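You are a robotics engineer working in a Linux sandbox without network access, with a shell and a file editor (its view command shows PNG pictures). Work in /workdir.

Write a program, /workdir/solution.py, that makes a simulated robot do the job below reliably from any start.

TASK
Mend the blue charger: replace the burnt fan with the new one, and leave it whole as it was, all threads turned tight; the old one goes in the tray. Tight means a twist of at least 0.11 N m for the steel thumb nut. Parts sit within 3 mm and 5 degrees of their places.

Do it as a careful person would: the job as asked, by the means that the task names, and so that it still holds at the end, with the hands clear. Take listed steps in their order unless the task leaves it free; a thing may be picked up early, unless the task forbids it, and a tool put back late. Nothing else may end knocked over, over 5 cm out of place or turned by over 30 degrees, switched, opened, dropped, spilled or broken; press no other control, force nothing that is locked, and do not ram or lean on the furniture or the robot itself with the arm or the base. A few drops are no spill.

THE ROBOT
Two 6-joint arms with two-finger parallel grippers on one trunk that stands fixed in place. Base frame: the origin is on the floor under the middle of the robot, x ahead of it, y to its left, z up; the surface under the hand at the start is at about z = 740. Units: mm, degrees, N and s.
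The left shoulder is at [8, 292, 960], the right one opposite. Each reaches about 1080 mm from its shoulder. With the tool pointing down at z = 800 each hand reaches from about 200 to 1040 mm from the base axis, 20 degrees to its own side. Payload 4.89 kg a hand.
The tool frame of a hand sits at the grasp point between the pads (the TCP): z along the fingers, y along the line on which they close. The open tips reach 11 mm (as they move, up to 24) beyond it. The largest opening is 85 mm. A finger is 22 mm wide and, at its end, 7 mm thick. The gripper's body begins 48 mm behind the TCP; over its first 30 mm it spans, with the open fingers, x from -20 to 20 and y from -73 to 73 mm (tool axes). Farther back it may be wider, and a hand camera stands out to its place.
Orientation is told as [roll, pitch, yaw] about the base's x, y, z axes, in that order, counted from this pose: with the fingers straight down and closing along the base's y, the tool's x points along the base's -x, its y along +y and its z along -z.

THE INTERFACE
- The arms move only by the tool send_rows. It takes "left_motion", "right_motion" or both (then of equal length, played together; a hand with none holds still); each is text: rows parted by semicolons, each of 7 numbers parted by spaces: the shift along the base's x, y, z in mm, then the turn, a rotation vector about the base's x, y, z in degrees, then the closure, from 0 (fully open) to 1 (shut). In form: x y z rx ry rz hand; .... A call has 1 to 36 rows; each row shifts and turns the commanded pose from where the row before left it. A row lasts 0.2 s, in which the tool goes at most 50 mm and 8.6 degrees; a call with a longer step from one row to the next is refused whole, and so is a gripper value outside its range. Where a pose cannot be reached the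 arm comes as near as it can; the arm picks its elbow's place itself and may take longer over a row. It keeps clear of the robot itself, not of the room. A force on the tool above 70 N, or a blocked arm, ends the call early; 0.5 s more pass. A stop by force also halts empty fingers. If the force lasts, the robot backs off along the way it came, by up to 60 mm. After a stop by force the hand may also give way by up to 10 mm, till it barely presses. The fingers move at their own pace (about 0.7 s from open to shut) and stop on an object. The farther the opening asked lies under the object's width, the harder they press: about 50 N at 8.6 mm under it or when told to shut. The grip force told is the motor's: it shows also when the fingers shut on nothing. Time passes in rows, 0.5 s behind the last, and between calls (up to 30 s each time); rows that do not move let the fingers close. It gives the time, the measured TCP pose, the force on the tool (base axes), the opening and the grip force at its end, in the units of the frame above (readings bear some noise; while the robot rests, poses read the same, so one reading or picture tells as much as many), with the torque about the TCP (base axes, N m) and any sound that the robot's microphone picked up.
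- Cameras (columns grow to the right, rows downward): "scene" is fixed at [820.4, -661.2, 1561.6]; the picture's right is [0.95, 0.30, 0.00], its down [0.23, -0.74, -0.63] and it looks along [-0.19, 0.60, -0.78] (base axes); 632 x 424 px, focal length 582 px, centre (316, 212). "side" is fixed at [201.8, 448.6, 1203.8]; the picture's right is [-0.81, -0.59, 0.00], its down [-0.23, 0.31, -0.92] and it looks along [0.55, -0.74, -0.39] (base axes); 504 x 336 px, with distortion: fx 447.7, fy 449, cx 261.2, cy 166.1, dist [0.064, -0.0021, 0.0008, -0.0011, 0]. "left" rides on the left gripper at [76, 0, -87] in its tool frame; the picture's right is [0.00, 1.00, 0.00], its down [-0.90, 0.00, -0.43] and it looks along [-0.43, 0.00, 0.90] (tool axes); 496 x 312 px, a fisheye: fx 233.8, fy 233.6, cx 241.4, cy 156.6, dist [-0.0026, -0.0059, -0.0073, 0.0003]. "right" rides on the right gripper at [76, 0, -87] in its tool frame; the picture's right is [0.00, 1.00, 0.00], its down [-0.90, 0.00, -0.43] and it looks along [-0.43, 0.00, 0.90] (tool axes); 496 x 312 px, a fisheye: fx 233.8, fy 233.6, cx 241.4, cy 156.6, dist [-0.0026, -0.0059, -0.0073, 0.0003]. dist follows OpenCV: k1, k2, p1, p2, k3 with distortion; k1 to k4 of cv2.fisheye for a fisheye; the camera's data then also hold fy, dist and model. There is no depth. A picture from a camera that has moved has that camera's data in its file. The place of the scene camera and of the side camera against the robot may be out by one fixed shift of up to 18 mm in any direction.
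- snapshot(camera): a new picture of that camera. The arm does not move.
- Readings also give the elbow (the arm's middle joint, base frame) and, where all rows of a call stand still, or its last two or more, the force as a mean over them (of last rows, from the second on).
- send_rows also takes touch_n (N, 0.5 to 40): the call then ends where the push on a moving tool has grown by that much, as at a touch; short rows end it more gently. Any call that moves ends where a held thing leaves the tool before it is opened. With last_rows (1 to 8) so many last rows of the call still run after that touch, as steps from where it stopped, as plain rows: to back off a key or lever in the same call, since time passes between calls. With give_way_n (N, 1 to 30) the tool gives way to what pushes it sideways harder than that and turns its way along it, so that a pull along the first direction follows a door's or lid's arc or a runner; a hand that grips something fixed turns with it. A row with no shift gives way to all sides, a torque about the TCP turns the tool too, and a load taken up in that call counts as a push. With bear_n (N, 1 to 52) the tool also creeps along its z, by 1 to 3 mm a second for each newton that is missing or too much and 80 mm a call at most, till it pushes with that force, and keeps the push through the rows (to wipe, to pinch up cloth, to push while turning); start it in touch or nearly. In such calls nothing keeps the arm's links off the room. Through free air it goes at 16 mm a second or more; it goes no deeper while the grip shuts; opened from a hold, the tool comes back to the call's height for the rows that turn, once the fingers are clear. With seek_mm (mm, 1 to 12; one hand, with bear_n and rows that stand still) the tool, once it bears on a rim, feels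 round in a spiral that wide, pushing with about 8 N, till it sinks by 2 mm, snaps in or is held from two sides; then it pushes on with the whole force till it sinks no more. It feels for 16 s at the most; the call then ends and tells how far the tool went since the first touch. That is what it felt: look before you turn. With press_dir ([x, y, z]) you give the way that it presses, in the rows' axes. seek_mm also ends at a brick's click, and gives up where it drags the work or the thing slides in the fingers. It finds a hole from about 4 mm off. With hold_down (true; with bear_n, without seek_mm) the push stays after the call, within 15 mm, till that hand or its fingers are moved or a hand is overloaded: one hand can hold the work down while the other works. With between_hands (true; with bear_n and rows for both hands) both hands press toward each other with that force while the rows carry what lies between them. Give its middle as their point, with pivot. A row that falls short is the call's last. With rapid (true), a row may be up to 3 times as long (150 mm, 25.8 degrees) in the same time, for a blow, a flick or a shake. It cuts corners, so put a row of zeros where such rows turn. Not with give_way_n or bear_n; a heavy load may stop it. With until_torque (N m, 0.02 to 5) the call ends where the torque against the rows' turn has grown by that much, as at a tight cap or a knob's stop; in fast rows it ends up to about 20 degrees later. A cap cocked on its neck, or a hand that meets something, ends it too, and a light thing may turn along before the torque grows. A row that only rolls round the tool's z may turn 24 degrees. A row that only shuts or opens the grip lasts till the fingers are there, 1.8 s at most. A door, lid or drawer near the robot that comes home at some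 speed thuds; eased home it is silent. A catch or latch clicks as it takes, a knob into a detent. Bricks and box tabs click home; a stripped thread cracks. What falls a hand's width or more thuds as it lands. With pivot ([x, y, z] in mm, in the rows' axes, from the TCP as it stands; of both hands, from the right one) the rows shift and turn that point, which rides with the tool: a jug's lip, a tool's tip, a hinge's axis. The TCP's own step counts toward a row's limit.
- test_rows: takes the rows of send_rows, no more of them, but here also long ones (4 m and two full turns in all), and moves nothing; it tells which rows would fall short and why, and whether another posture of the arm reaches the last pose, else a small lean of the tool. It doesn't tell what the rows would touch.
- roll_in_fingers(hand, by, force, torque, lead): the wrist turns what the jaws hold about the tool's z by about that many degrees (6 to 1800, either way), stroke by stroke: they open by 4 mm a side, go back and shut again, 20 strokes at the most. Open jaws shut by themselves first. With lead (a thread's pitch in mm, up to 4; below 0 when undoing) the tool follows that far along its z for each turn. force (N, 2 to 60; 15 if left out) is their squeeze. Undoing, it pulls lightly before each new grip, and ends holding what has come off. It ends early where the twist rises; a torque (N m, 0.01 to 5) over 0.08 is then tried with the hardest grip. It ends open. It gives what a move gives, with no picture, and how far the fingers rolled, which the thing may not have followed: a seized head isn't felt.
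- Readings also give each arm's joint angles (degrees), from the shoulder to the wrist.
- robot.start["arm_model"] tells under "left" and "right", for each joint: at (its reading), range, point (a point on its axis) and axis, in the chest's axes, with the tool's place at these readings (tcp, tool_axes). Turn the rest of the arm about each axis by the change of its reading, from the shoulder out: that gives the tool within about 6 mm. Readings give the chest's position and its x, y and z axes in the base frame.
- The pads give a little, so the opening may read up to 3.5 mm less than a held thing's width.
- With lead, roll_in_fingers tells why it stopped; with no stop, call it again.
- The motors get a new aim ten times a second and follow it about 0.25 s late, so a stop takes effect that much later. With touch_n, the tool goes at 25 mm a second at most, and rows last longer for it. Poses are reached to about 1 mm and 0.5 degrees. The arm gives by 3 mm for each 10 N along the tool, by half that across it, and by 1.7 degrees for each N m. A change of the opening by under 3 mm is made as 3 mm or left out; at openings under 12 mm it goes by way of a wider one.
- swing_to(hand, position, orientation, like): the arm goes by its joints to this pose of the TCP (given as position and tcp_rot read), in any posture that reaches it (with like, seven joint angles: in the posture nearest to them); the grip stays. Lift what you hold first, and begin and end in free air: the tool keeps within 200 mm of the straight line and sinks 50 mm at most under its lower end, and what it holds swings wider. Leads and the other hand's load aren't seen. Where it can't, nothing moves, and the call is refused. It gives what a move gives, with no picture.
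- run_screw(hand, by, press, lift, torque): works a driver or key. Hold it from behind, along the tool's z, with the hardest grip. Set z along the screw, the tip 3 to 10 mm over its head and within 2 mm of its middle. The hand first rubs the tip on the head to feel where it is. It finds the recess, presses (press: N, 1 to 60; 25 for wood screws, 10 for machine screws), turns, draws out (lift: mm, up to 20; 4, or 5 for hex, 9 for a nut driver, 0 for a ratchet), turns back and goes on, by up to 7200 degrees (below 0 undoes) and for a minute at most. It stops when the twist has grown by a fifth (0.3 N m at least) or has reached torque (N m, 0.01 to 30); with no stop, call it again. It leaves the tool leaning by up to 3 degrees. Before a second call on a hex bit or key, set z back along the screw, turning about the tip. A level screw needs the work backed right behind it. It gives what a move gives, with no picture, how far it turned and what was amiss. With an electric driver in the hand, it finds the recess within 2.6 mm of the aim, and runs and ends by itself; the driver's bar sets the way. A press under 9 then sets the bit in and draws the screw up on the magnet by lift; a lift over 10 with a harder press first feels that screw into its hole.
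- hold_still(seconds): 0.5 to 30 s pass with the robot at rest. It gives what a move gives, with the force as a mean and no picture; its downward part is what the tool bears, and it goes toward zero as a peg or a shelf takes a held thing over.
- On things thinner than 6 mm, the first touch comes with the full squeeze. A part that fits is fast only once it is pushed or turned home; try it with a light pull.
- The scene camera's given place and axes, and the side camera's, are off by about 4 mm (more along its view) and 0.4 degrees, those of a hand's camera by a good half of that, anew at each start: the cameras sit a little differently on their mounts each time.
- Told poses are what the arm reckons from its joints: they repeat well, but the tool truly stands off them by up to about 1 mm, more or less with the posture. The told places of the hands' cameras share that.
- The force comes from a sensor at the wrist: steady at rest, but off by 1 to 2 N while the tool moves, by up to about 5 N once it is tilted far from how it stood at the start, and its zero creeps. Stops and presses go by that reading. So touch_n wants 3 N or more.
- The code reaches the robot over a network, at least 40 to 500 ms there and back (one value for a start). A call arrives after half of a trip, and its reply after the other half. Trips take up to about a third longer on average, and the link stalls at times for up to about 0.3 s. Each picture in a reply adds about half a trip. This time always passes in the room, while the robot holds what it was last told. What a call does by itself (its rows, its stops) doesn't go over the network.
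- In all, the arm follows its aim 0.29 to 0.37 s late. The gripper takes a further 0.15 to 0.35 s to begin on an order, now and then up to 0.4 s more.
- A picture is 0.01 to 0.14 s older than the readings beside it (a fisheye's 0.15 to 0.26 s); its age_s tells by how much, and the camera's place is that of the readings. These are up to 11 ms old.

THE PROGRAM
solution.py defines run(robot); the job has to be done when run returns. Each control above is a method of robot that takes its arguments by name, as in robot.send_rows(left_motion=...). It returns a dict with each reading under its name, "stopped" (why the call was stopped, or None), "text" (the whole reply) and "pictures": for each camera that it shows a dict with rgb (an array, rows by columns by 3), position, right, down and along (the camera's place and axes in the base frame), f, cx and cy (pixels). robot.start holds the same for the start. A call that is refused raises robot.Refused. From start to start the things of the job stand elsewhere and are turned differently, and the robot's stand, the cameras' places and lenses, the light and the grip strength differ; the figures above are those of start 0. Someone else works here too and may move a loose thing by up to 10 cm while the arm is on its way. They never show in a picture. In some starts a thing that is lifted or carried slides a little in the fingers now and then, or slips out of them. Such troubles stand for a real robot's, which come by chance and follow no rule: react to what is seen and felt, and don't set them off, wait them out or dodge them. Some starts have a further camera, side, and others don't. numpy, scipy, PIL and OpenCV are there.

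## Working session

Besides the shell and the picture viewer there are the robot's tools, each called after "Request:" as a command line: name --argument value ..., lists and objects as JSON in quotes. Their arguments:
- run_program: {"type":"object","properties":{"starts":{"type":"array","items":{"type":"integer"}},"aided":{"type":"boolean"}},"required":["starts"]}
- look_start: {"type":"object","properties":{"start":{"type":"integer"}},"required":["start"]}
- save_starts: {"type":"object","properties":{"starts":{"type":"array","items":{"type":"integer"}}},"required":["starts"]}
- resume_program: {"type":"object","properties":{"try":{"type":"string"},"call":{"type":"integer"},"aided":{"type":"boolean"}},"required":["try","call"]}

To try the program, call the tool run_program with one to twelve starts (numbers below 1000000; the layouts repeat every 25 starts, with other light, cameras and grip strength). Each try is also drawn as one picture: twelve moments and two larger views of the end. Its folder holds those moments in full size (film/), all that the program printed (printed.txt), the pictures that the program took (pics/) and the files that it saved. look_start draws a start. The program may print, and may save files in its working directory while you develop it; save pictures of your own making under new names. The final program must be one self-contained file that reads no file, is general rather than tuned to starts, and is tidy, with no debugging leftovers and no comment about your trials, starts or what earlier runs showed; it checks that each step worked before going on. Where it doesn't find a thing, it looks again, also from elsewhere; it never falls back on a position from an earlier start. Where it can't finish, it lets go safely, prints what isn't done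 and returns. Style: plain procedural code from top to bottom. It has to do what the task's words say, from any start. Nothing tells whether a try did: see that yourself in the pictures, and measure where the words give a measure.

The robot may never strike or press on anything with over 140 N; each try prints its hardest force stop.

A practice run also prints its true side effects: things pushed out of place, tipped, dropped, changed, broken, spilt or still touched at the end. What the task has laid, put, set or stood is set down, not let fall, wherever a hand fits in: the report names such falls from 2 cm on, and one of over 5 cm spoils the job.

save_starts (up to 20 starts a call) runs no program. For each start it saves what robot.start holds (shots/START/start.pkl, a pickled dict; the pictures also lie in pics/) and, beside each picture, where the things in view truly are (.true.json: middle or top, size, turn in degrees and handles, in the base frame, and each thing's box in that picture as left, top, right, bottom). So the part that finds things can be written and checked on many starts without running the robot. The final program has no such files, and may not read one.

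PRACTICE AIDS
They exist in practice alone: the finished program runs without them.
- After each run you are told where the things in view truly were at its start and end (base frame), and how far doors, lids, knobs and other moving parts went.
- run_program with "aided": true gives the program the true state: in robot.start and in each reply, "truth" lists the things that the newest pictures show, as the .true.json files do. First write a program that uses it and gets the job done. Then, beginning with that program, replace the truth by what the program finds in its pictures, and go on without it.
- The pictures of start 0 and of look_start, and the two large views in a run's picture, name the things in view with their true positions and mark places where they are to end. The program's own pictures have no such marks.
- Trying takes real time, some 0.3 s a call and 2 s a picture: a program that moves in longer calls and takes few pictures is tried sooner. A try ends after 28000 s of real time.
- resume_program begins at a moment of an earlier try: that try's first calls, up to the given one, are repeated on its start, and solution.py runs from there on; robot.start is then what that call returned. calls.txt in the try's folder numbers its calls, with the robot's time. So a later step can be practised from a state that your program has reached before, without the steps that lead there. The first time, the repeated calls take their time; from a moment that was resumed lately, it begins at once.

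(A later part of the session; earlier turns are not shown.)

```bash
cd /workdir; ls; ls runs | tail -20; cd dev; wc -l p*.py harness.py; cat mk.sh; cat p1_head.py p2_motion.py
```

```text
__pycache__
dev
pics
runs
shots
solution.py
start0
v
010_start47
010_start49
011_start0
012_start0
013_start0
014_start0
015_start100
015_start105
015_start124
016_start101
016_start113
016_start115
016_start130
016_start149
017_start109
017_start126
017_start138
017_start140
017_start155
017_start174
  132 p1_head.py
  143 p2_motion.py
  245 p3_vision.py
  313 p4_find.py
  421 p5_job.py
   31 harness.py
 1285 total
#!/bin/bash
# usage: mk.sh experiment.py
cd /workdir/dev; cat p1_head.py p2_motion.py p3_vision.py $(ls p4_find.py p5_job.py 2>/dev/null) harness.py "$@" > ../solution.py; python3 -m py_compile ../solution.py
"""Replace the burnt fan of the blue charger, with the right arm and its hand camera.

Lengths are in mm and angles in degrees. A pose is a pair (place, axes). The frame of a
part lies in the middle of its underside, that of the charger in the middle of its top;
x points to the plug and its socket.
"""
import math

import cv2
import numpy as np
from scipy.optimize import least_squares
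from scipy.spatial.transform import Rotation

# The work.
MAT_Z = 742.0
TRAY_Z = MAT_Z + 4.0
DECK_Z = MAT_Z + 56.0
STUD_Z = DECK_Z + 51.5
STUDS = {'nut 1': (-25.0, -25.0), 'nut 2': (25.0, 25.0)}
SEAT_Z = {'old fan': DECK_Z, 'new fan': DECK_Z, 'filter': DECK_Z + 25, 'guard': DECK_Z + 35, 'nut': DECK_Z + 43}
BOXES = {
    'charger': ((-88, -54, -56), (88, 54, 0)),
    'tray': ((-52, -60, 0), (52, 60, 24)),
    'old fan': ((-30, -30, 0), (30, 30, 25)),
    'new fan': ((-30, -30, 0), (30, 30, 25)),
    'filter': ((-30, -30, 0), (30, 30, 10)),
    'guard': ((-30, -30, 0), (30, 30, 8)),
    'nut': ((-8, -8, 0), (8, 8, 14)),
}
PITCH = 0.8
BOARD_SLOPE = 1.5

# The robot.
FULLY_OPEN = 85.0
HAND_LENGTH = 242.0
ARM_LENGTH = 920.0
WRIST_OFFSET = 133.3
WRIST_LIMIT = 165.0
CAMERA_OFFSET = 76.0
TOOL_DOWN = np.diag([-1.0, 1.0, -1.0])
LEFT_PARKED = (450.0, 480.0, 1080.0)
TRAVEL_Z, VIEW_Z, LOOKOUT_Z = 905.0, 915.0, 1050.0
AREA_MIDDLE, AREA_HALF, CELL = (750.0, -80.0), 450.0, 2.5

state = {}


class Failed(Exception):
    """A step could not be done."""


def kind(name):
    return name.rstrip(' 12')


def height(name):
    return BOXES[kind(name)][1][2]


# ---------------------------------------------------------------- geometry

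def turn(rotvec):
    return Rotation.from_rotvec(np.asarray(rotvec, float), degrees=True).as_matrix()


def turn_of(axes):
    return Rotation.from_matrix(axes).as_rotvec(degrees=True)


def about_z(angle):
    return turn([0, 0, angle])


def wrap(angle, period=360.0):
    return (angle + period / 2) % period - period / 2


def flat_pose(x, y, z, yaw):
    return np.array([x, y, z], float), about_z(yaw)


def yaw_of(pose):
    return math.degrees(math.atan2(pose[1][1, 0], pose[1][0, 0]))


def tilt_of(pose):
    return math.degrees(math.acos(min(1.0, abs(pose[1][2, 2]))))


def place(pose, points):
    return np.asarray(points, float) @ pose[1].T + pose[0]


def local(pose, points):
    return (np.asarray(points, float) - pose[0]) @ pose[1]


def compose(a, b):
    return place(a, b[0]), a[1] @ b[1]


def relative(a, b):
    """Pose b in the frame of pose a."""
    return local(a, b[0]), a[1].T @ b[1]


def inverse(pose):
    return relative(pose, flat_pose(0, 0, 0, 0))


def nudged(pose, change):
    """A pose after a shift and a turn, both in the base's axes."""
    return pose[0] + change[:3], turn(change[3:]) @ pose[1]


def raised(pose, by):
    return pose[0] + [0, 0, by], pose[1]


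def turned(pose, angle):
    return pose[0], pose[1] @ about_z(angle)


def apart(a, b):
    """The level distance between two poses."""
    return math.hypot(*(a[0] - b[0])[:2])


def tip_reach(width):
    """How far the finger tips stand beyond the TCP at this opening."""
    return float(np.interp(width, [0, 18, 25, 40, 60, 70, 85], [23.7, 23.6, 23.3, 21.9, 18.4, 15.8, 11.0]))


# ---------------------------------------------------------------- motion
# The hand's pose has its z upward, so that its yaw and tilt read like those of a part.
# Its camera stands on the side of -x.

def note(reply):
    """Keep the newest readings of the right hand."""
    axes = Rotation.from_euler('xyz', reply['right_tcp_rot'], degrees=True).as_matrix()
    state.update(reply=reply, hand=(np.array(reply['right_position'], float), axes), width=reply['right_grip_width'],
                 wrist=reply['right_joint angles'][-1])
    if reply.get('stopped') or 'aim' not in state:
        state['aim'] = state['hand']
    return reply


def send(robot, steps, **options):
    """Play rows of shift and turn at the opening last asked. Tells whether they were stopped."""
    steps = np.diff(np.round(np.cumsum(steps, 0), 1), axis=0, prepend=0)
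    closure = 1 - state['opening'] / FULLY_OPEN
    text = '; '.join(' '.join('%.1f' % value for value in step) + ' %.3f' % closure for step in steps)
    for step in steps:
        state['aim'] = nudged(state['aim'], step)
    stopped = bool(note(robot.send_rows(right_motion=text, **options))['stopped'])
    if state['held'] and state['width'] < 8:
        raise Failed('the %s slipped out of the fingers' % state['held'])
    return stopped


def set_fingers(robot, opening):
    state['opening'] = opening
    send(robot, [np.zeros(6)])


def bearing(pose):
    """The angle of the shoulder's first joint with the hand at this pose."""
    x, y, _ = pose[0] - state['shoulder']
    return math.degrees(math.atan2(y, x) - math.asin(WRIST_OFFSET / max(math.hypot(x, y), WRIST_OFFSET)))


def wrist_turn(goal):
    """The turn about z that takes the hand to this pose, and the wrist joint's angle there."""
    unturned = state['wrist'] + bearing(goal) - bearing(state['hand'])
    wrist = wrap(unturned - yaw_of(goal) + yaw_of(state['hand']))
    return unturned - wrist, wrist


def with_wrist(pose, angle):
    """The same pose, turned so that the wrist joint stands at this angle."""
    return turned(pose, wrist_turn(pose)[1] - angle)


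def stretch(pose):
    """How far from the shoulder this pose of the hand puts the wrist."""
    return np.linalg.norm(place(pose, [0, 0, HAND_LENGTH]) - state['shoulder'])


def within_reach(pose):
    """The pose itself or, where that is too far, the same with the hand leaning outward."""
    outward = pose[0] - state['shoulder']
    axis = np.array([outward[1], -outward[0], 0]) / math.hypot(outward[0], outward[1])
    for angle in np.arange(0, 35, 0.25):
        leaning = pose[0], turn(angle * axis) @ pose[1]
        if stretch(leaning) <= ARM_LENGTH:
            break
    return leaning


def move(robot, goal, step=45.0, rest=1, **options):
    """Go straight to a pose of the hand. Tells whether something stopped it on the way."""
    start = aim = state['aim']
    spin = wrist_turn(goal)[0] + wrap(yaw_of(state['hand']) - yaw_of(start))
    lean = turn_of(goal[1] @ (about_z(spin) @ start[1]).T)
    shift = goal[0] - start[0]
    count = max(1, math.ceil(np.linalg.norm(shift) / step), math.ceil((abs(spin) + np.linalg.norm(lean)) / 8.2))
    steps = []
    for part in np.arange(1, count + 1) / count:
        axes = turn(part * lean) @ about_z(part * spin) @ start[1]
        steps.append(np.round(np.r_[start[0] + part * shift - aim[0], turn_of(axes @ aim[1].T)], 1))
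        aim = nudged(aim, steps[-1])
    steps += [np.zeros(6)] * rest
    return any(send(robot, steps[first:first + 36], **options) for first in range(0, len(steps), 36))


def go(robot, goal, **options):
    """Move through free air, and make sure of getting there."""
    goal = within_reach(goal)
    for _ in range(2):
        if move(robot, goal, **options):
            raise Failed('the hand met something on its way')
        if np.linalg.norm(goal[0] - state['hand'][0]) < 5:
            return
        state['aim'] = state['hand']
    raise Failed('the hand could not reach its aim')


def feel(robot, goal, step, force):
    """Go slowly toward a pose. Tells whether a touch came first."""
    return move(robot, within_reach(goal), step=step, touch_n=force)


def aim_at_height(z):
    return raised(state['aim'], z - state['aim'][0][2])


def settle(robot, goal, within):
    """Correct what the arm's friction leaves over between the hand and a pose."""
    for _ in range(5):
        miss = np.r_[goal[0] - state['hand'][0], turn_of(goal[1] @ state['hand'][1].T)]
        if math.hypot(miss[0], miss[1]) <= within and np.abs(miss[3:]).max() <= 0.5:
            break
        send(robot, [0.6 * miss, np.zeros(6)])


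def line_up(robot, goal):
    go(robot, goal)
    settle(robot, within_reach(goal), 0.3)


def rise(robot, z=TRAVEL_Z):
    if state['aim'][0][2] < z - 3:
        go(robot, aim_at_height(z), step=30, rest=0)


def travel(robot, goal):
    """Go up, across and down to a pose in free air."""
    rise(robot)
    if goal[0][2] < TRAVEL_Z:
        go(robot, raised(goal, TRAVEL_Z - goal[0][2]), rest=0)
    go(robot, goal)


def roll(robot, angle, per_row, lead=0.0, **options):
    """Turn the hand about its own axis, along a thread of this lead. Tells whether it was stopped."""
    count = max(1, math.ceil(abs(angle) / per_row))
    axis = state['aim'][1][:, 2]
    return send(robot, [np.r_[0, 0, lead / 360, axis] * angle / count] * count + [np.zeros(6)], **options)


def park_left_arm(robot):
    shift = np.array(LEFT_PARKED) - state['reply']['left_position']
    count = max(1, math.ceil(np.linalg.norm(shift) / 40))
    note(robot.send_rows(left_motion='; '.join(['%.1f %.1f %.1f 0 0 0 0' % tuple(shift / count)] * count)))
```

```bash
cd /workdir/dev; cat p5_job.py; cat harness.py
```

```text
# ---------------------------------------------------------------- taking and holding

GRIP_DEPTH = {'old fan': 27.2, 'new fan': 27.2, 'filter': 20.8, 'guard': 20.4, 'nut': 25.5}
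ATTEMPTS = 6


def breadth(name):
    return 2 * BOXES[kind(name)][1][1]


def open_width(name):
    return breadth(name) + 12


def seat(name):
    """The pose that a part has in the whole charger."""
    return compose(state['things']['charger'], flat_pose(*STUDS.get(name, (0, 0)), SEAT_Z[kind(name)] - DECK_Z, 0))


def grip_on(name, part, angle=0):
    """The hand's pose for gripping a part, turned against it by an angle."""
    return turned(raised(part, GRIP_DEPTH[kind(name)]), angle)


def lowest(name, pose):
    """The height of a part's lowest point."""
    return pose[0][2] - breadth(name) / 2 * np.abs(pose[1][2, :2]).sum()


def hand_for(target):
    """The hand's pose that brings the held part to a target."""
    hand = within_reach(compose(target, inverse(state['grip'])))
    part = compose(hand, state['grip'])
    return hand[0] + np.r_[(target[0] - part[0])[:2], target[0][2] - lowest(state['held'], part)], hand[1]


def shut_on(robot, name):
    set_fingers(robot, 0)
    if not -4 < state['width'] - breadth(name) < 2.5:
        raise Failed('the fingers missed the %s' % name)


def grasp(robot, name, hand):
    """Lower the open fingers round a part from just above, and shut them."""
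    line_up(robot, raised(hand, height(name) + 8))
    if feel(robot, aim_at_height(hand[0][2] + state['aim'][0][2] - state['hand'][0][2]), 3, 5):
        raise Failed('the fingers met something beside the %s' % name)
    shut_on(robot, name)


def hold(name, grip):
    """Note that a part has left its place, and how it sits in the hand."""
    state.update(held=name, grip=grip)
    state['things'].pop(name, None)
    for parts in (state['stack'], state['nuts']):
        if name in parts:
            parts.remove(name)


def release(robot):
    name, state['held'] = state['held'], None
    set_fingers(robot, open_width(name))


def measure_grip(robot):
    """See how the held part sits in the fingers now. Gives the view."""
    name, hand, view = state['held'], state['hand'], look(robot)
    model, boxes, view['boxes'] = HELD_MODELS[kind(name)], view['boxes'], []
    quarter = 90 * round(yaw_of(state['grip']) / 90)
    pose = compose(hand, flat_pose(state['grip'][0][0] * (kind(name) == 'nut'), 0, -GRIP_DEPTH[kind(name)], 0))
    if kind(name) == 'nut':
        pose, score = best_match(view, model, pose, [0, 0, np.arange(-9, 4, 0.5), 0, 0, 0])
        pose, share = fit_edges(view, model, pose, [0, 0.3, 1, 0, 0, 0], reaches=(2, 2))
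    else:
        pose, score = best_match(view, model, pose, [range(-8, 9), [-0.8, 0, 0.8], range(-10, 5), 0, range(-12, 13, 3), 0])
        pose, share = fit_edges(view, model, pose, [2, 1, 2, 0.5, 3, 1])
        grip = relative(hand, pose)
        if tilt_of(grip) < 1.2:
            pose, share = fit_edges(view, model, compose(hand, flat_pose(*grip[0], yaw_of(grip))), [2, 1, 2, 0, 0, 1])
    log('grip', name, relative(hand, pose), tilt_of(relative(hand, pose)), score, share)
    if score < 0.6 or share < 0.3:
        raise Failed('the %s does not sit right in the fingers' % name)
    state['grip'] = turned(relative(hand, pose), quarter)
    view['boxes'] = boxes
    return view


def check_unmoved(view, name):
    pose = measure(view, name, state['things'][name])
    if pose is None or apart(pose, state['things'][name]) > 3:
        raise Failed('the %s has moved' % name)


def pick_up(robot, name):
    """Pick a loose part up, with a grip that also suits its place on the charger."""
    (find_fan if name.endswith('fan') else find)(robot, name)

    def worth(angle):
        at_seat = 0 if kind(name) == 'nut' else merit(grip_on(name, seat(name), angle), breadth(name), 'charger')
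        return merit(grip_on(name, state['things'][name], angle), open_width(name), name) + at_seat

    angle = max(range(0, 360, {'nut': 30, 'filter': 90, 'guard': 90}.get(kind(name), 180)), key=worth)
    set_fingers(robot, open_width(name))
    move_there = travel
    for _ in range(4):
        guess = state['things'][name]
        move_there(robot, raised(grip_on(name, guess, angle), height(name) + 17))
        part, move_there = measure(look(robot), name, guess), go
        if part is None:
            raise Failed('the %s has moved' % name)
        state['things'][name] = part
        if apart(part, guess) < 2.5:
            break
    grasp(robot, name, grip_on(name, part, angle))
    grip = relative(state['hand'], part)
    hold(name, flat_pose(grip[0][0], 0, grip[0][2], 0 if kind(name) == 'nut' else -angle))
    rise(robot)


def lift_off(robot, name):
    """Draw the topmost part up off the studs."""
    angle = max((0, 180), key=lambda angle: merit(grip_on(name, seat(name), angle), open_width(name), 'charger'))
    find_studs(robot, yaw_of(seat(name)) + angle)
    part = seat(name)
    set_fingers(robot, open_width(name))
    travel(robot, raised(grip_on(name, part, angle), STUD_Z - part[0][2] + 15))
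    check_unmoved(look(robot), 'charger')
    grasp(robot, name, grip_on(name, part, angle))
    hold(name, relative(grip_on(name, part, angle), part))
    if feel(robot, raised(state['aim'], STUD_Z + 6 - part[0][2]), 3, 25):
        raise Failed('the %s sticks on the studs' % name)
    rise(robot)


def regrip(robot, nut, wrist):
    """Open, turn the wrist back to this angle, and shut on the nut again."""
    set_fingers(robot, breadth(nut) + 9)
    roll(robot, state['wrist'] - wrist, 23.5)
    settle(robot, within_reach(flat_pose(*seat(nut)[0][:2], state['hand'][0][2], yaw_of(state['hand']))), 0.5)
    shut_on(robot, nut)


def comes_free(robot):
    """Pull lightly at the gripped nut. If its thread holds it, go back."""
    before = state['aim']
    held_fast = feel(robot, raised(before, 10), 1, 4)
    log('pull', held_fast)
    if held_fast:
        move(robot, before)
    return not held_fast


def unscrew(robot, nut):
    """Turn a nut off its stud, stroke by stroke, and lift it."""
    find_studs(robot, yaw_of(with_wrist(seat(nut), WRIST_LIMIT)))
    hand = with_wrist(grip_on(nut, seat(nut)), WRIST_LIMIT)
    set_fingers(robot, open_width(nut))
    travel(robot, raised(hand, 25))
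    check_unmoved(look(robot), 'charger')
    grasp(robot, nut, hand)
    for stroke in range(14):
        if stroke:
            regrip(robot, nut, WRIST_LIMIT)
        roll(robot, state['wrist'] + WRIST_LIMIT, 20 if stroke else 10, PITCH * (stroke < 7))
        if stroke >= 6 and comes_free(robot):
            hold(nut, flat_pose(0, 0, -GRIP_DEPTH['nut'], 0))
            rise(robot)
            return
    raise Failed('the %s does not come off' % nut)


def take(robot, name):
    (unscrew if name in state['nuts'] else lift_off if name in state['stack'] else pick_up)(robot, name)


# ---------------------------------------------------------------- putting down

def set_down(robot, target):
    """Lower the held part till it stands at the target, and let go."""
    name = state['held']
    travel(robot, raised(hand_for(target), TRAVEL_Z - hand_for(target)[0][2]))
    measure_grip(robot)
    hand = hand_for(target)
    go(robot, raised(hand, TRAVEL_Z - hand[0][2]))
    touched = feel(robot, raised(hand, 9), 5, 7) or feel(robot, raised(hand, -9), 1.5, 3.5)
    measure_grip(robot)
    part = compose(state['hand'], state['grip'])
    log('down', name, touched, part, lowest(name, part))
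    if not touched or abs(lowest(name, part) - target[0][2]) > 5:
        raise Failed('the %s did not come to stand' % name)
    release(robot)
    state['things'][name] = flat_pose(*part[0][:2], target[0][2], yaw_of(part))
    rise(robot)


def park(robot, name):
    """Set the held part down on a free piece of the mat near the charger."""
    points, free = area_grid(MAT_Z), state['bare'].copy()
    for other, pose in state['things'].items():
        free &= (np.abs(local(pose, points)[..., :2]) - BOXES[kind(other)][1][:2]).max(-1) > (20 if other == 'new fan' else 8)
    room = CELL * cv2.distanceTransform(free.astype(np.uint8), cv2.DIST_L2, 5)
    from_charger, from_shoulder = (np.linalg.norm((points - point)[..., :2], axis=-1)
                                   for point in (state['things']['charger'][0], state['shoulder']))
    worth = np.minimum(room, 42 + breadth(name) / 2) - 0.1 * from_charger - 0.3 * np.maximum(0, from_shoulder - 820)
    spot = points[np.unravel_index(np.where(free, worth, -np.inf).argmax(), worth.shape)]
    target = max((flat_pose(*spot, yaw) for yaw in range(0, 360, 15)),
                 key=lambda pose: merit(compose(pose, inverse(state['grip'])), open_width(name)))
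    log('park', name, target, float(room[np.unravel_index(np.where(free, worth, -np.inf).argmax(), worth.shape)]))
    state['bare'] &= np.linalg.norm((points - spot)[..., :2], axis=-1) > 20
    set_down(robot, target)


def check_in_tray(robot, name):
    find(robot, 'tray')
    find(robot, name)
    if np.abs(local(state['things']['tray'], state['things'][name][0])[:2]).max() > 28:
        raise Failed('the %s is not in the tray' % name)


def put_in_tray(robot, name):
    """Set the held fan down in the middle of the tray, with the fingers along its longer side."""
    find(robot, 'tray')
    floor = raised(state['things']['tray'], TRAY_Z - MAT_Z)
    target = max((compose(turned(floor, angle), flat_pose(-4.5, 0, 0, 0)) for angle in (0, 180)),
                 key=lambda pose: merit(hand_for(pose), open_width(name), 'tray'))
    set_down(robot, target)
    check_in_tray(robot, name)


def onto_studs(robot, target, depth):
    """Bring the held part over the studs' tips, and lower it onto them by this depth."""
    over = raised(target, STUD_Z + 4.5 - target[0][2])
    travel(robot, raised(hand_for(over), 14))
    check_unmoved(measure_grip(robot), 'charger')
    line_up(robot, hand_for(over))
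    start = state['hand'][0][2]
    touched = feel(robot, raised(state['aim'], -4.5 - depth), 1.2, 3)
    log('tips', touched, start - state['hand'][0][2] - 4.5)
    return touched


def seek_studs(robot):
    send(robot, [np.zeros(6)] * 2, bear_n=8, seek_mm=3)
    state['aim'] = state['hand']
    log('seek', state['hand'])


def held_height(robot):
    measure_grip(robot)
    return compose(state['hand'], state['grip'])[0][2]


def slide_on(robot, name):
    """Slide the held part down the studs, press it home and let go."""
    find_studs(robot, yaw_of(seat(name)) - yaw_of(state['grip']))
    if onto_studs(robot, seat(name), 7):
        seek_studs(robot)
    home = SEAT_Z[name] - state['grip'][0][2]
    if state['hand'][0][2] > home + 4:
        feel(robot, aim_at_height(home + 2), 2.5, 8)
    touched = feel(robot, aim_at_height(home - 8), 1, 12 if name == 'new fan' else 6)
    view, near = look(robot), (-0.7, 0, 0.7)
    view['boxes'] = []
    pose, score = best_match(view, STACK_MODELS[name], state['things']['charger'], [near, near, np.arange(-2, 12, 0.5), 0, 0, 0])
    log('home', name, touched, state['hand'][0][2] - home, pose[0][2] - DECK_Z, score)
    if not touched or score < 0.6 or pose[0][2] > DECK_Z + 2.5:
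        raise Failed('the %s did not go home' % name)
    release(robot)
    state['stack'].append(name)
    rise(robot)
    if not on_studs(robot, name):
        raise Failed('the %s does not sit on the studs' % name)


def screw_on(robot, nut):
    """Set the held nut on its stud, turn it down and make it tight."""
    find_studs(robot, yaw_of(with_wrist(seat(nut), -WRIST_LIMIT)))
    touched = onto_studs(robot, with_wrist(seat(nut), -WRIST_LIMIT), 10)
    if touched and held_height(robot) > STUD_Z - 2:
        seek_studs(robot)
    z = held_height(robot)
    log('nut on', touched, z)
    if not touched or not SEAT_Z['nut'] + 1.5 < z < STUD_Z - 1.5:
        raise Failed('the %s did not find its stud' % nut)
    state['held'] = None
    state['nuts'].append(nut)
    move(robot, raised(state['aim'], -1))
    total = 0
    for stroke in range(12):
        if stroke:
            regrip(robot, nut, -WRIST_LIMIT)
        before = state['wrist']
        seated = roll(robot, before - WRIST_LIMIT, 20 if total < 1500 else 12, PITCH, until_torque=0.09)
        total += state['wrist'] - before
        log('stroke', total, seated)
        if seated:
            break
        if stroke == 1 and comes_free(robot):
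            hold(nut, flat_pose(0, 0, -GRIP_DEPTH['nut'], 0))
            raise Failed('the thread of the %s did not catch' % nut)
    if not seated or total < 1200:
        raise Failed('the %s did not run down its thread' % nut)
    tighten(robot, nut)
    set_fingers(robot, open_width(nut))
    rise(robot)


def tighten(robot, nut):
    """Turn a seated nut till a fresh grip meets well over the twist asked for at once."""
    for _ in range(4):
        regrip(robot, nut, 0)
        stopped = roll(robot, -100, 3, until_torque=0.22)
        log('tighten', stopped, state['wrist'])
        regrip(robot, nut, 0)
        firm = roll(robot, -16, 2, until_torque=0.14)
        log('firm', firm, state['wrist'])
        if firm:
            roll(robot, -12, 2)
            return
    raise Failed('the %s does not get tight' % nut)


# ---------------------------------------------------------------- the job

def on_studs(robot, name):
    """Look whether a part sits on the studs."""
    view = find(robot, 'charger')
    if kind(name) != 'nut':
        return fit_stack(view, name)[1] > 0.6
    charger = state['things']['charger'] = fit_stack(view, 'guard')[0]
    pose, score = best_match(view, LOOSE_MODELS['nut'], seat(name), [[-0.7, 0, 0.7], [-0.7, 0, 0.7], np.arange(-1, 7, 0.5), 0, 0, 0])
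    log('nut there', name, relative(charger, pose), score)
    return score > 0.55


def recover(robot, name):
    """After a mishap, get the hand clear and see where the part is."""
    state['aim'] = state['hand']
    if state['held'] and state['width'] >= 8:
        rise(robot)
        return
    state['held'], fell_at = None, state['hand'][0]
    set_fingers(robot, max(open_width(name), min(FULLY_OPEN, state['width'] + 8)))
    rise(robot)
    parts = state['nuts'] if kind(name) == 'nut' else state['stack']
    if name not in state['things']:
        if name not in parts:
            parts.append(name)
        if not on_studs(robot, name):
            parts.remove(name)
            state['things'][name] = flat_pose(*fell_at[:2], MAT_Z, 0)


def bring(robot, name, put):
    """Take a part from wherever it is and put it, trying again after a mishap."""
    for attempt in range(ATTEMPTS):
        try:
            if attempt:
                recover(robot, name)
            if not state['held']:
                take(robot, name)
            put(robot, name)
            return
        except (Failed, robot.Refused) as trouble:
            print('Mishap: %s.' % trouble)
    raise Failed('the %s could not be brought to its place' % name)


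def let_go(robot):
    """Set down what the hand holds, and get clear of the work."""
    state['aim'] = state['hand']
    try:
        if state['held']:
            park(robot, state['held'])
    except (Failed, robot.Refused):
        state['held'] = None
        feel(robot, aim_at_height(MAT_Z + 12), 2, 4)
    state['held'] = None
    set_fingers(robot, min(FULLY_OPEN, state['width'] + 12))
    move(robot, within_reach(aim_at_height(max(state['aim'][0][2], 1000))))


STEPS = (
    ('nut 1', park, 'take off the first nut'),
    ('nut 2', park, 'take off the second nut'),
    ('guard', park, 'take off the guard'),
    ('filter', park, 'take off the filter'),
    ('old fan', put_in_tray, 'put the burnt fan in the tray'),
    ('new fan', slide_on, 'fit the new fan'),
    ('filter', slide_on, 'put the filter back'),
    ('guard', slide_on, 'put the guard back'),
    ('nut 1', screw_on, 'screw the first nut tight'),
    ('nut 2', screw_on, 'screw the second nut tight'),
)


def run(robot):
    start = robot.start
    state.clear()
    state.update(opening=FULLY_OPEN, mount=np.zeros(6), held=None, things={},
                 stack=['old fan', 'filter', 'guard'], nuts=list(STUDS),
                 shoulder=start['chest position'] + np.array(start['arm_model']['right']['point'][0]) @ start['chest axes'])
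    note(start)
    done = 0
    try:
        park_left_arm(robot)
        survey(robot)
        calibrate(robot)
        for name, put, _ in STEPS:
            bring(robot, name, put)
            done += 1
            log('DONE', done)
        if not all(on_studs(robot, name) for name in ('guard', *STUDS)):
            raise Failed('the charger does not look whole')
        check_in_tray(robot, 'old fan')
        print('Done: the new fan is in, both nuts are tight and the burnt fan is in the tray.')
    except (Failed, robot.Refused) as trouble:
        print('Stopped: %s. Not done: %s.' % (trouble, ', '.join(words for _, _, words in STEPS[done:]) or 'the last check'))
    let_go(robot)


# ---- development harness
import pickle, sys
_n = [0]
_look = look
def look(robot):
    view = _look(robot)
    _n[0] += 1
    pickle.dump(dict(pic=view['picture'], read={k: v for k, v in state['reply'].items() if k not in ('pictures', 'truth', 'arm_model')}, truth=state['reply'].get('truth'),
                     state={k: v for k, v in state.items() if k not in ('reply', 'bare', 'area')}, maps={k: np.packbits(state[k]) for k in ('bare', 'area') if k in state}),
                open('%03d_%s.pkl' % (_n[0], sys._getframe(1).f_code.co_name), 'wb'))
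    return view
def fmt(x):
    if isinstance(x, tuple) and len(x) == 2 and hasattr(x[0], 'shape'): return '(%.1f %.1f %.1f | %.1f)' % (*x[0], yaw_of(x))
    if isinstance(x, float): return '%.2f' % x
    return str(x)
_calls = [0]
_note = note
def note(reply):
    _calls[0] += 1
    if reply.get('sound') or (reply.get('stopped') and 'changed' not in reply['stopped'] and 'torque grew' not in reply['stopped']):
        state['reply'] = reply
        log('!!', reply.get('sound'), (reply.get('stopped') or '')[:200], reply['right_position'], reply['right_force'], reply['right_grip_width'])
    return _note(reply)
def log(*a):
    with open('log.txt', 'a') as f:
        f.write('%4.0fs c%d p%d %s\n' % (state['reply']['clock'], _calls[0] - 1 + _n[0], _n[0], ' '.join(fmt(x) for x in a)))
_print = print
def print(*a):
    log('PRINT', *a); _print(*a)
np.set_printoptions(precision=2, suppress=True, linewidth=200)
```

```bash
cd /workdir/dev; cat p3_vision.py
```

```text
# ---------------------------------------------------------------- cameras

def mounted(picture, mount):
    """The camera of a picture, put right by the mount's error (shift, turn; camera axes)."""
    axes = Rotation.from_matrix(np.array([picture['right'], picture['down'], picture['along']]).T).as_matrix()
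    return {'pose': (np.array(picture['position']) + axes @ mount[:3], axes @ turn(mount[3:])),
            'focal': np.array([picture['f'], picture.get('fy', picture['f'])]),
            'centre': np.array([picture['cx'], picture['cy']]),
            'fisheye': picture.get('model') == 'fisheye',
            'dist': np.array(picture.get('dist', np.zeros(5)), float)}


def make_view(picture, tool, width, mount):
    """A picture with its camera, the hand's pose and the channels that edges are sought in."""
    view = mounted(picture, mount)
    rgb = picture['rgb'].astype(np.float32)
    smooth = cv2.GaussianBlur(rgb, (0, 0), 0.6)
    grey = smooth.mean(2)
    view.update(picture=picture, tool=tool, width=width, rgb=rgb, soft=cv2.GaussianBlur(rgb, (0, 0), 1.1), boxes=[],
                channels=np.dstack([grey, smooth[..., 2] - smooth[..., 0]]))
    return view


def look(robot):
    picture = robot.snapshot(camera='right')['pictures']['right']
    hand = state['hand']
    view = make_view(picture, (hand[0], hand[1] @ TOOL_DOWN), state['width'], state['mount'])
    if state['held']:
        low, high = BOXES[kind(state['held'])]
        view['boxes'].append((compose(hand, state['grip']), np.subtract(low, (4, 1, 5)), np.add(high, (4, 1, 1))))
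    return view


def project(view, points):
    q = local(view['pose'], points)
    k = view['dist']
    if view['fisheye']:
        r = np.hypot(q[..., 0], q[..., 1]) + 1e-9
        t = np.arctan2(r, q[..., 2])
        s = t * t
        scale = np.where(t < 1.4, t * (1 + s * (k[0] + s * (k[1] + s * (k[2] + s * k[3])))), 9.0) / r
        uv = q[..., :2] * scale[..., None]
    else:
        uv = q[..., :2] / np.maximum(q[..., 2:], 1.0)
        u, v = uv[..., 0], uv[..., 1]
        s = np.minimum(u * u + v * v, 3.0)
        radial = 1 + s * (k[0] + s * (k[1] + s * k[4]))
        uv = np.stack([u * radial + 2 * k[2] * u * v + k[3] * (s + 2 * u * u),
                       v * radial + k[2] * (s + 2 * v * v) + 2 * k[3] * u * v], -1)
    return uv * view['focal'] + view['centre']


def sample(image, uv):
    uv = uv.astype(np.float32)
    return cv2.remap(image, uv[..., 0], uv[..., 1], cv2.INTER_CUBIC, borderMode=cv2.BORDER_REPLICATE)


def behind_box(view, points, pose, low, high):
    """Which points a box (corners low and high in the frame of pose) hides from the camera."""
    eye = local(pose, view['pose'][0])
    ray = local(pose, points) - eye
    ray = np.where(np.abs(ray) < 1e-9, 1e-9, ray)
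    a, b = (np.array(low) - eye) / ray, (np.array(high) - eye) / ray
    enter, leave = np.minimum(a, b).max(-1), np.maximum(a, b).min(-1)
    return (enter < leave) & (enter < 1) & (leave > 0)


def visible(view, points, boxes=()):
    """Which points lie in the picture, with neither the gripper nor one of the boxes before them."""
    uv = project(view, points)
    rows, cols = view['rgb'].shape[:2]
    seen = (uv[..., 0] > 4) & (uv[..., 0] < cols - 5) & (uv[..., 1] > 4) & (uv[..., 1] < rows - 5)
    seen &= np.linalg.norm((uv - view['centre']) / view['focal'], axis=-1) < 1.0
    gap, tip = view['width'] / 2 - 0.5, tip_reach(view['width']) + 2
    hand = [((-13, gap, -50), (13, gap + 12, tip)), ((-21, gap + 3, -70), (21, 82, tip - 30))]
    hand += [((a[0], -b[1], a[2]), (b[0], -a[1], b[2])) for a, b in hand] + [((-21, -82, -90), (21, 82, -47))]
    for box in [(view['tool'], low, high) for low, high in hand] + view['boxes'] + list(boxes):
        seen &= ~behind_box(view, points, *box)
    return seen


def plane_grid(pose, half, step):
    """Points of a square patch of a pose's xy plane; x runs along the columns, y along the rows."""
    ticks = np.arange(-half, half + step / 2, step)
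    x, y = np.meshgrid(ticks, ticks)
    return place(pose, np.stack([x, y, np.zeros_like(x)], -1))


# ---------------------------------------------------------------- edge models
# A row of a model is one point of an edge: place (3), normal in the part's plane (2), how the
# picture changes along that normal, and when the edge counts.

BRIGHTER, DARKER, LESS_BLUE, BLUER, ANY_CHANGE = range(5)
ALWAYS, WALL_HIDDEN, WALL_SHOWN = range(3)


def ring(x, y, z, radius, change, when=ALWAYS, count=None):
    a = np.linspace(0, 2 * math.pi, count or max(14, int(3.5 * radius)), endpoint=False) + 0.1
    return np.array([[x + radius * c, y + radius * s, z, c, s, change, when] for c, s in zip(np.cos(a), np.sin(a))])


def frame(x0, x1, y0, y1, z, change, when=ALWAYS, corner=3.0):
    rows = []
    for x in np.arange(x0 + corner, x1 - corner + 0.01, 2.0):
        rows += [[x, y0, z, 0, -1, change, when], [x, y1, z, 0, 1, change, when]]
    for y in np.arange(y0 + corner, y1 - corner + 0.01, 2.0):
        rows += [[x0, y, z, -1, 0, change, when], [x1, y, z, 1, 0, change, when]]
    return np.array(rows)


def corner_holes(z, signs=((1, 1), (-1, -1), (1, -1), (-1, 1))):
    return np.vstack([ring(25 * x, 25 * y, z, 2.05, BRIGHTER, count=20) for x, y in signs])


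def grille(z):
    rows = np.vstack([ring(0, 0, z, r + 1.15 * side, DARKER if side > 0 else BRIGHTER) for r in (11, 17, 23) for side in (-1, 1)])
    rows = rows[np.abs(rows[:, :2]).min(1) > 2.5]
    bars = []
    for along in (-26, -20, -14, -8, 8, 14, 20, 26):
        for side in (-1, 1):
            bars += [[along, 1.15 * side, z, 0, side, DARKER, ALWAYS], [1.15 * side, along, z, side, 0, DARKER, ALWAYS]]
    return np.vstack([rows, bars])


def square(z, change):
    return frame(-30, 30, -30, 30, z, change, WALL_HIDDEN, 5)


FREE_CORNERS = ((1, -1), (-1, 1))
CASE = frame(-87.7, 87.7, -54.0, 54.0, -4, LESS_BLUE, WALL_HIDDEN, 7)
LABEL = frame(-81.3, -40.6, -18.3, 18.3, -0.4, BLUER)
HUB = ring(0, 0, 23.6, 11.25, LESS_BLUE)
BORE = ring(0, 0, 14, 2.25, BRIGHTER, count=20)
HELD_MODELS = {
    'guard': corner_holes(8.5),
    'filter': corner_holes(10),
    'new fan': np.vstack([corner_holes(25), HUB]),
    'old fan': corner_holes(25),
    'nut': BORE,
}
LOOSE_MODELS = {
    'charger': np.vstack([CASE, LABEL]),
    'tray': np.vstack([frame(-52, 52, -60, 60, 24, BLUER, WALL_HIDDEN, 8), frame(-52, 52, -60, 60, 0, BLUER, WALL_SHOWN, 8)]),
    'guard': np.vstack([HELD_MODELS['guard'], square(8, ANY_CHANGE)]),
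    'filter': np.vstack([HELD_MODELS['filter'], square(10, ANY_CHANGE)]),
    'new fan': np.vstack([HELD_MODELS['new fan'], square(25, BRIGHTER)]),
    'old fan': np.vstack([HELD_MODELS['old fan'], square(25, ANY_CHANGE)]),
    'nut': np.vstack([BORE, ring(0, 0, 14, 7.8, ANY_CHANGE, WALL_HIDDEN)]),
}
STACK_MODELS = {
    None: ring(0, 0, 0.2, 26.7, BLUER),
    'old fan': corner_holes(25, FREE_CORNERS),
    'new fan': np.vstack([corner_holes(25, FREE_CORNERS), HUB]),
    'filter': corner_holes(35, FREE_CORNERS),
    'guard': np.vstack([corner_holes(43.5, FREE_CORNERS), grille(43.3)]),
}


def in_sight(view, model, pose, boxes=()):
    """The rows of a model whose edges can be seen at this pose."""
    points = place(pose, model[:, :3])
    normals = model[:, 3:5] @ pose[1][:, :2].T
    facing = np.sum((view['pose'][0] - points) * normals, 1)
    use = visible(view, points + 1.5 * normals, boxes) & visible(view, points - 1.5 * normals, boxes)
    return model[use & np.choose(model[:, 6].astype(int), [True, facing < 0, facing > 0])]


def changes(kinds, step):
    """Steps in the picture's channels, each read as the kind of change that its edge should show."""
    grey, blue = step[..., 0], step[..., 1]
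    return np.choose(kinds.astype(int), [grey, -grey, -blue, blue, np.hypot(grey, blue)])


def best_match(view, model, pose, ranges, boxes=()):
    """Try a grid of poses round this one: ranges gives the shifts along its axes and the turns about them.

    Gives the pose at which the model's edges show best, and how well, up to 1."""
    model = in_sight(view, model, pose, boxes)
    if len(model) < 12:
        return pose, 0.0
    grid = np.stack(np.meshgrid(*ranges), -1).reshape(-1, 6).astype(float)
    turns = turn(grid[:, 3:])
    sides = []
    for side in (-1.2, 1.2):
        points = model[:, :3] + side * np.pad(model[:, 3:5], ((0, 0), (0, 1)))
        points = np.einsum('gij,pj->gpi', turns, points) + grid[:, None, :3]
        sides.append(sample(view['channels'], project(view, place(pose, points))))
    level = (sides[0][..., 0] + sides[1][..., 0]) / 2 + 10
    scores = np.tanh(changes(model[:, 5], sides[1] - sides[0]) / (0.25 * level)).mean(1)
    best = (scores - 0.002 * np.linalg.norm(grid, axis=1)).argmax()
    return compose(pose, (grid[best, :3], turns[best])), float(scores[best])


def match_edges(view, model, pose, reach, boxes=()):
    """Seek each model point's edge in the picture, within reach pixels along its normal.

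    Gives the rows of the model that are in sight, their pixels, the normals there and the edges' strengths."""
    model = in_sight(view, model, pose, boxes)
    points, normals = place(pose, model[:, :3]), model[:, 3:5] @ pose[1][:, :2].T
    if not len(model):
        return model, np.zeros((0, 2)), np.zeros((0, 2)), np.zeros(0)
    uv = project(view, points)
    across = (project(view, points + 0.2 * np.cross(pose[1][:, 2], normals)) - uv)[:, ::-1] * [1, -1]
    across *= np.sign(np.sum(across * (project(view, points + 0.2 * normals) - uv), 1))[:, None]
    across /= np.linalg.norm(across, axis=1, keepdims=True) + 1e-12
    steps = np.arange(-reach - 0.75, reach + 0.76, 0.25)
    profile = sample(view['channels'], uv[:, None] + steps[None, :, None] * across[:, None])
    response, steps = changes(model[:, 5:6], profile[:, 4:] - profile[:, :-4]), steps[2:-2]
    peak = (response[:, 1:-1] >= response[:, :-2]) & (response[:, 1:-1] >= response[:, 2:])
    score = np.where(peak, response[:, 1:-1] * (1 - 0.4 * (steps[1:-1] / reach) ** 2), 0)
    best, rows = score.argmax(1) + 1, np.arange(len(model))
    before, top, after = (response[rows, best + k] for k in (-1, 0, 1))
    shift = steps[best] + 0.25 * np.clip(0.5 * (after - before) / (2 * top - before - after + 1e-6), -1, 1)
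    return model, uv + shift[:, None] * across, across, np.where(score.max(1) > 0, top, 0)


def misses(view, pose, matches):
    """How far, in pixels, the model's points lie from the edges matched to them."""
    model, pixels, across, _ = matches
    return np.sum((project(view, place(pose, model[:, :3])) - pixels) * across, 1)


def fit_edges(view, model, pose, spread, boxes=(), reaches=(3, 2, 2)):
    """Fit a pose to the picture. spread tells how far it may be off along and about its own axes.

    Gives the pose and the share of the points in sight that found their edge."""
    def changed(by):
        return compose(pose, (by[:3], turn(by[3:])))

    spread = np.maximum(np.array(spread, float), 1e-3)
    change = np.zeros(6)
    for reach in reaches:
        matches = match_edges(view, model, changed(change), reach, boxes)
        if len(matches[0]) < 12:
            return pose, 0.0
        trust = np.clip(matches[3] / 8, 0, 1) ** 2
        for width in (reach, 0.6 * reach, 0.45 * reach):
            miss = misses(view, changed(change), matches)
            slopes = np.column_stack([(misses(view, changed(change + 0.01 * e), matches) - miss) / 0.01 for e in np.eye(6)])
            weight = trust * np.clip(1 - (miss / (1.5 * width)) ** 2, 0, 1) ** 2 / 0.4 ** 2
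            normal = slopes.T @ (weight[:, None] * slopes) + np.diag(spread ** -2)
            change -= np.linalg.solve(normal, slopes.T @ (weight * miss) + change / spread ** 2)
    good = (np.abs(misses(view, changed(change), matches)) < 0.8) & (matches[3] > 2)
    return changed(change), float(good.mean())
```

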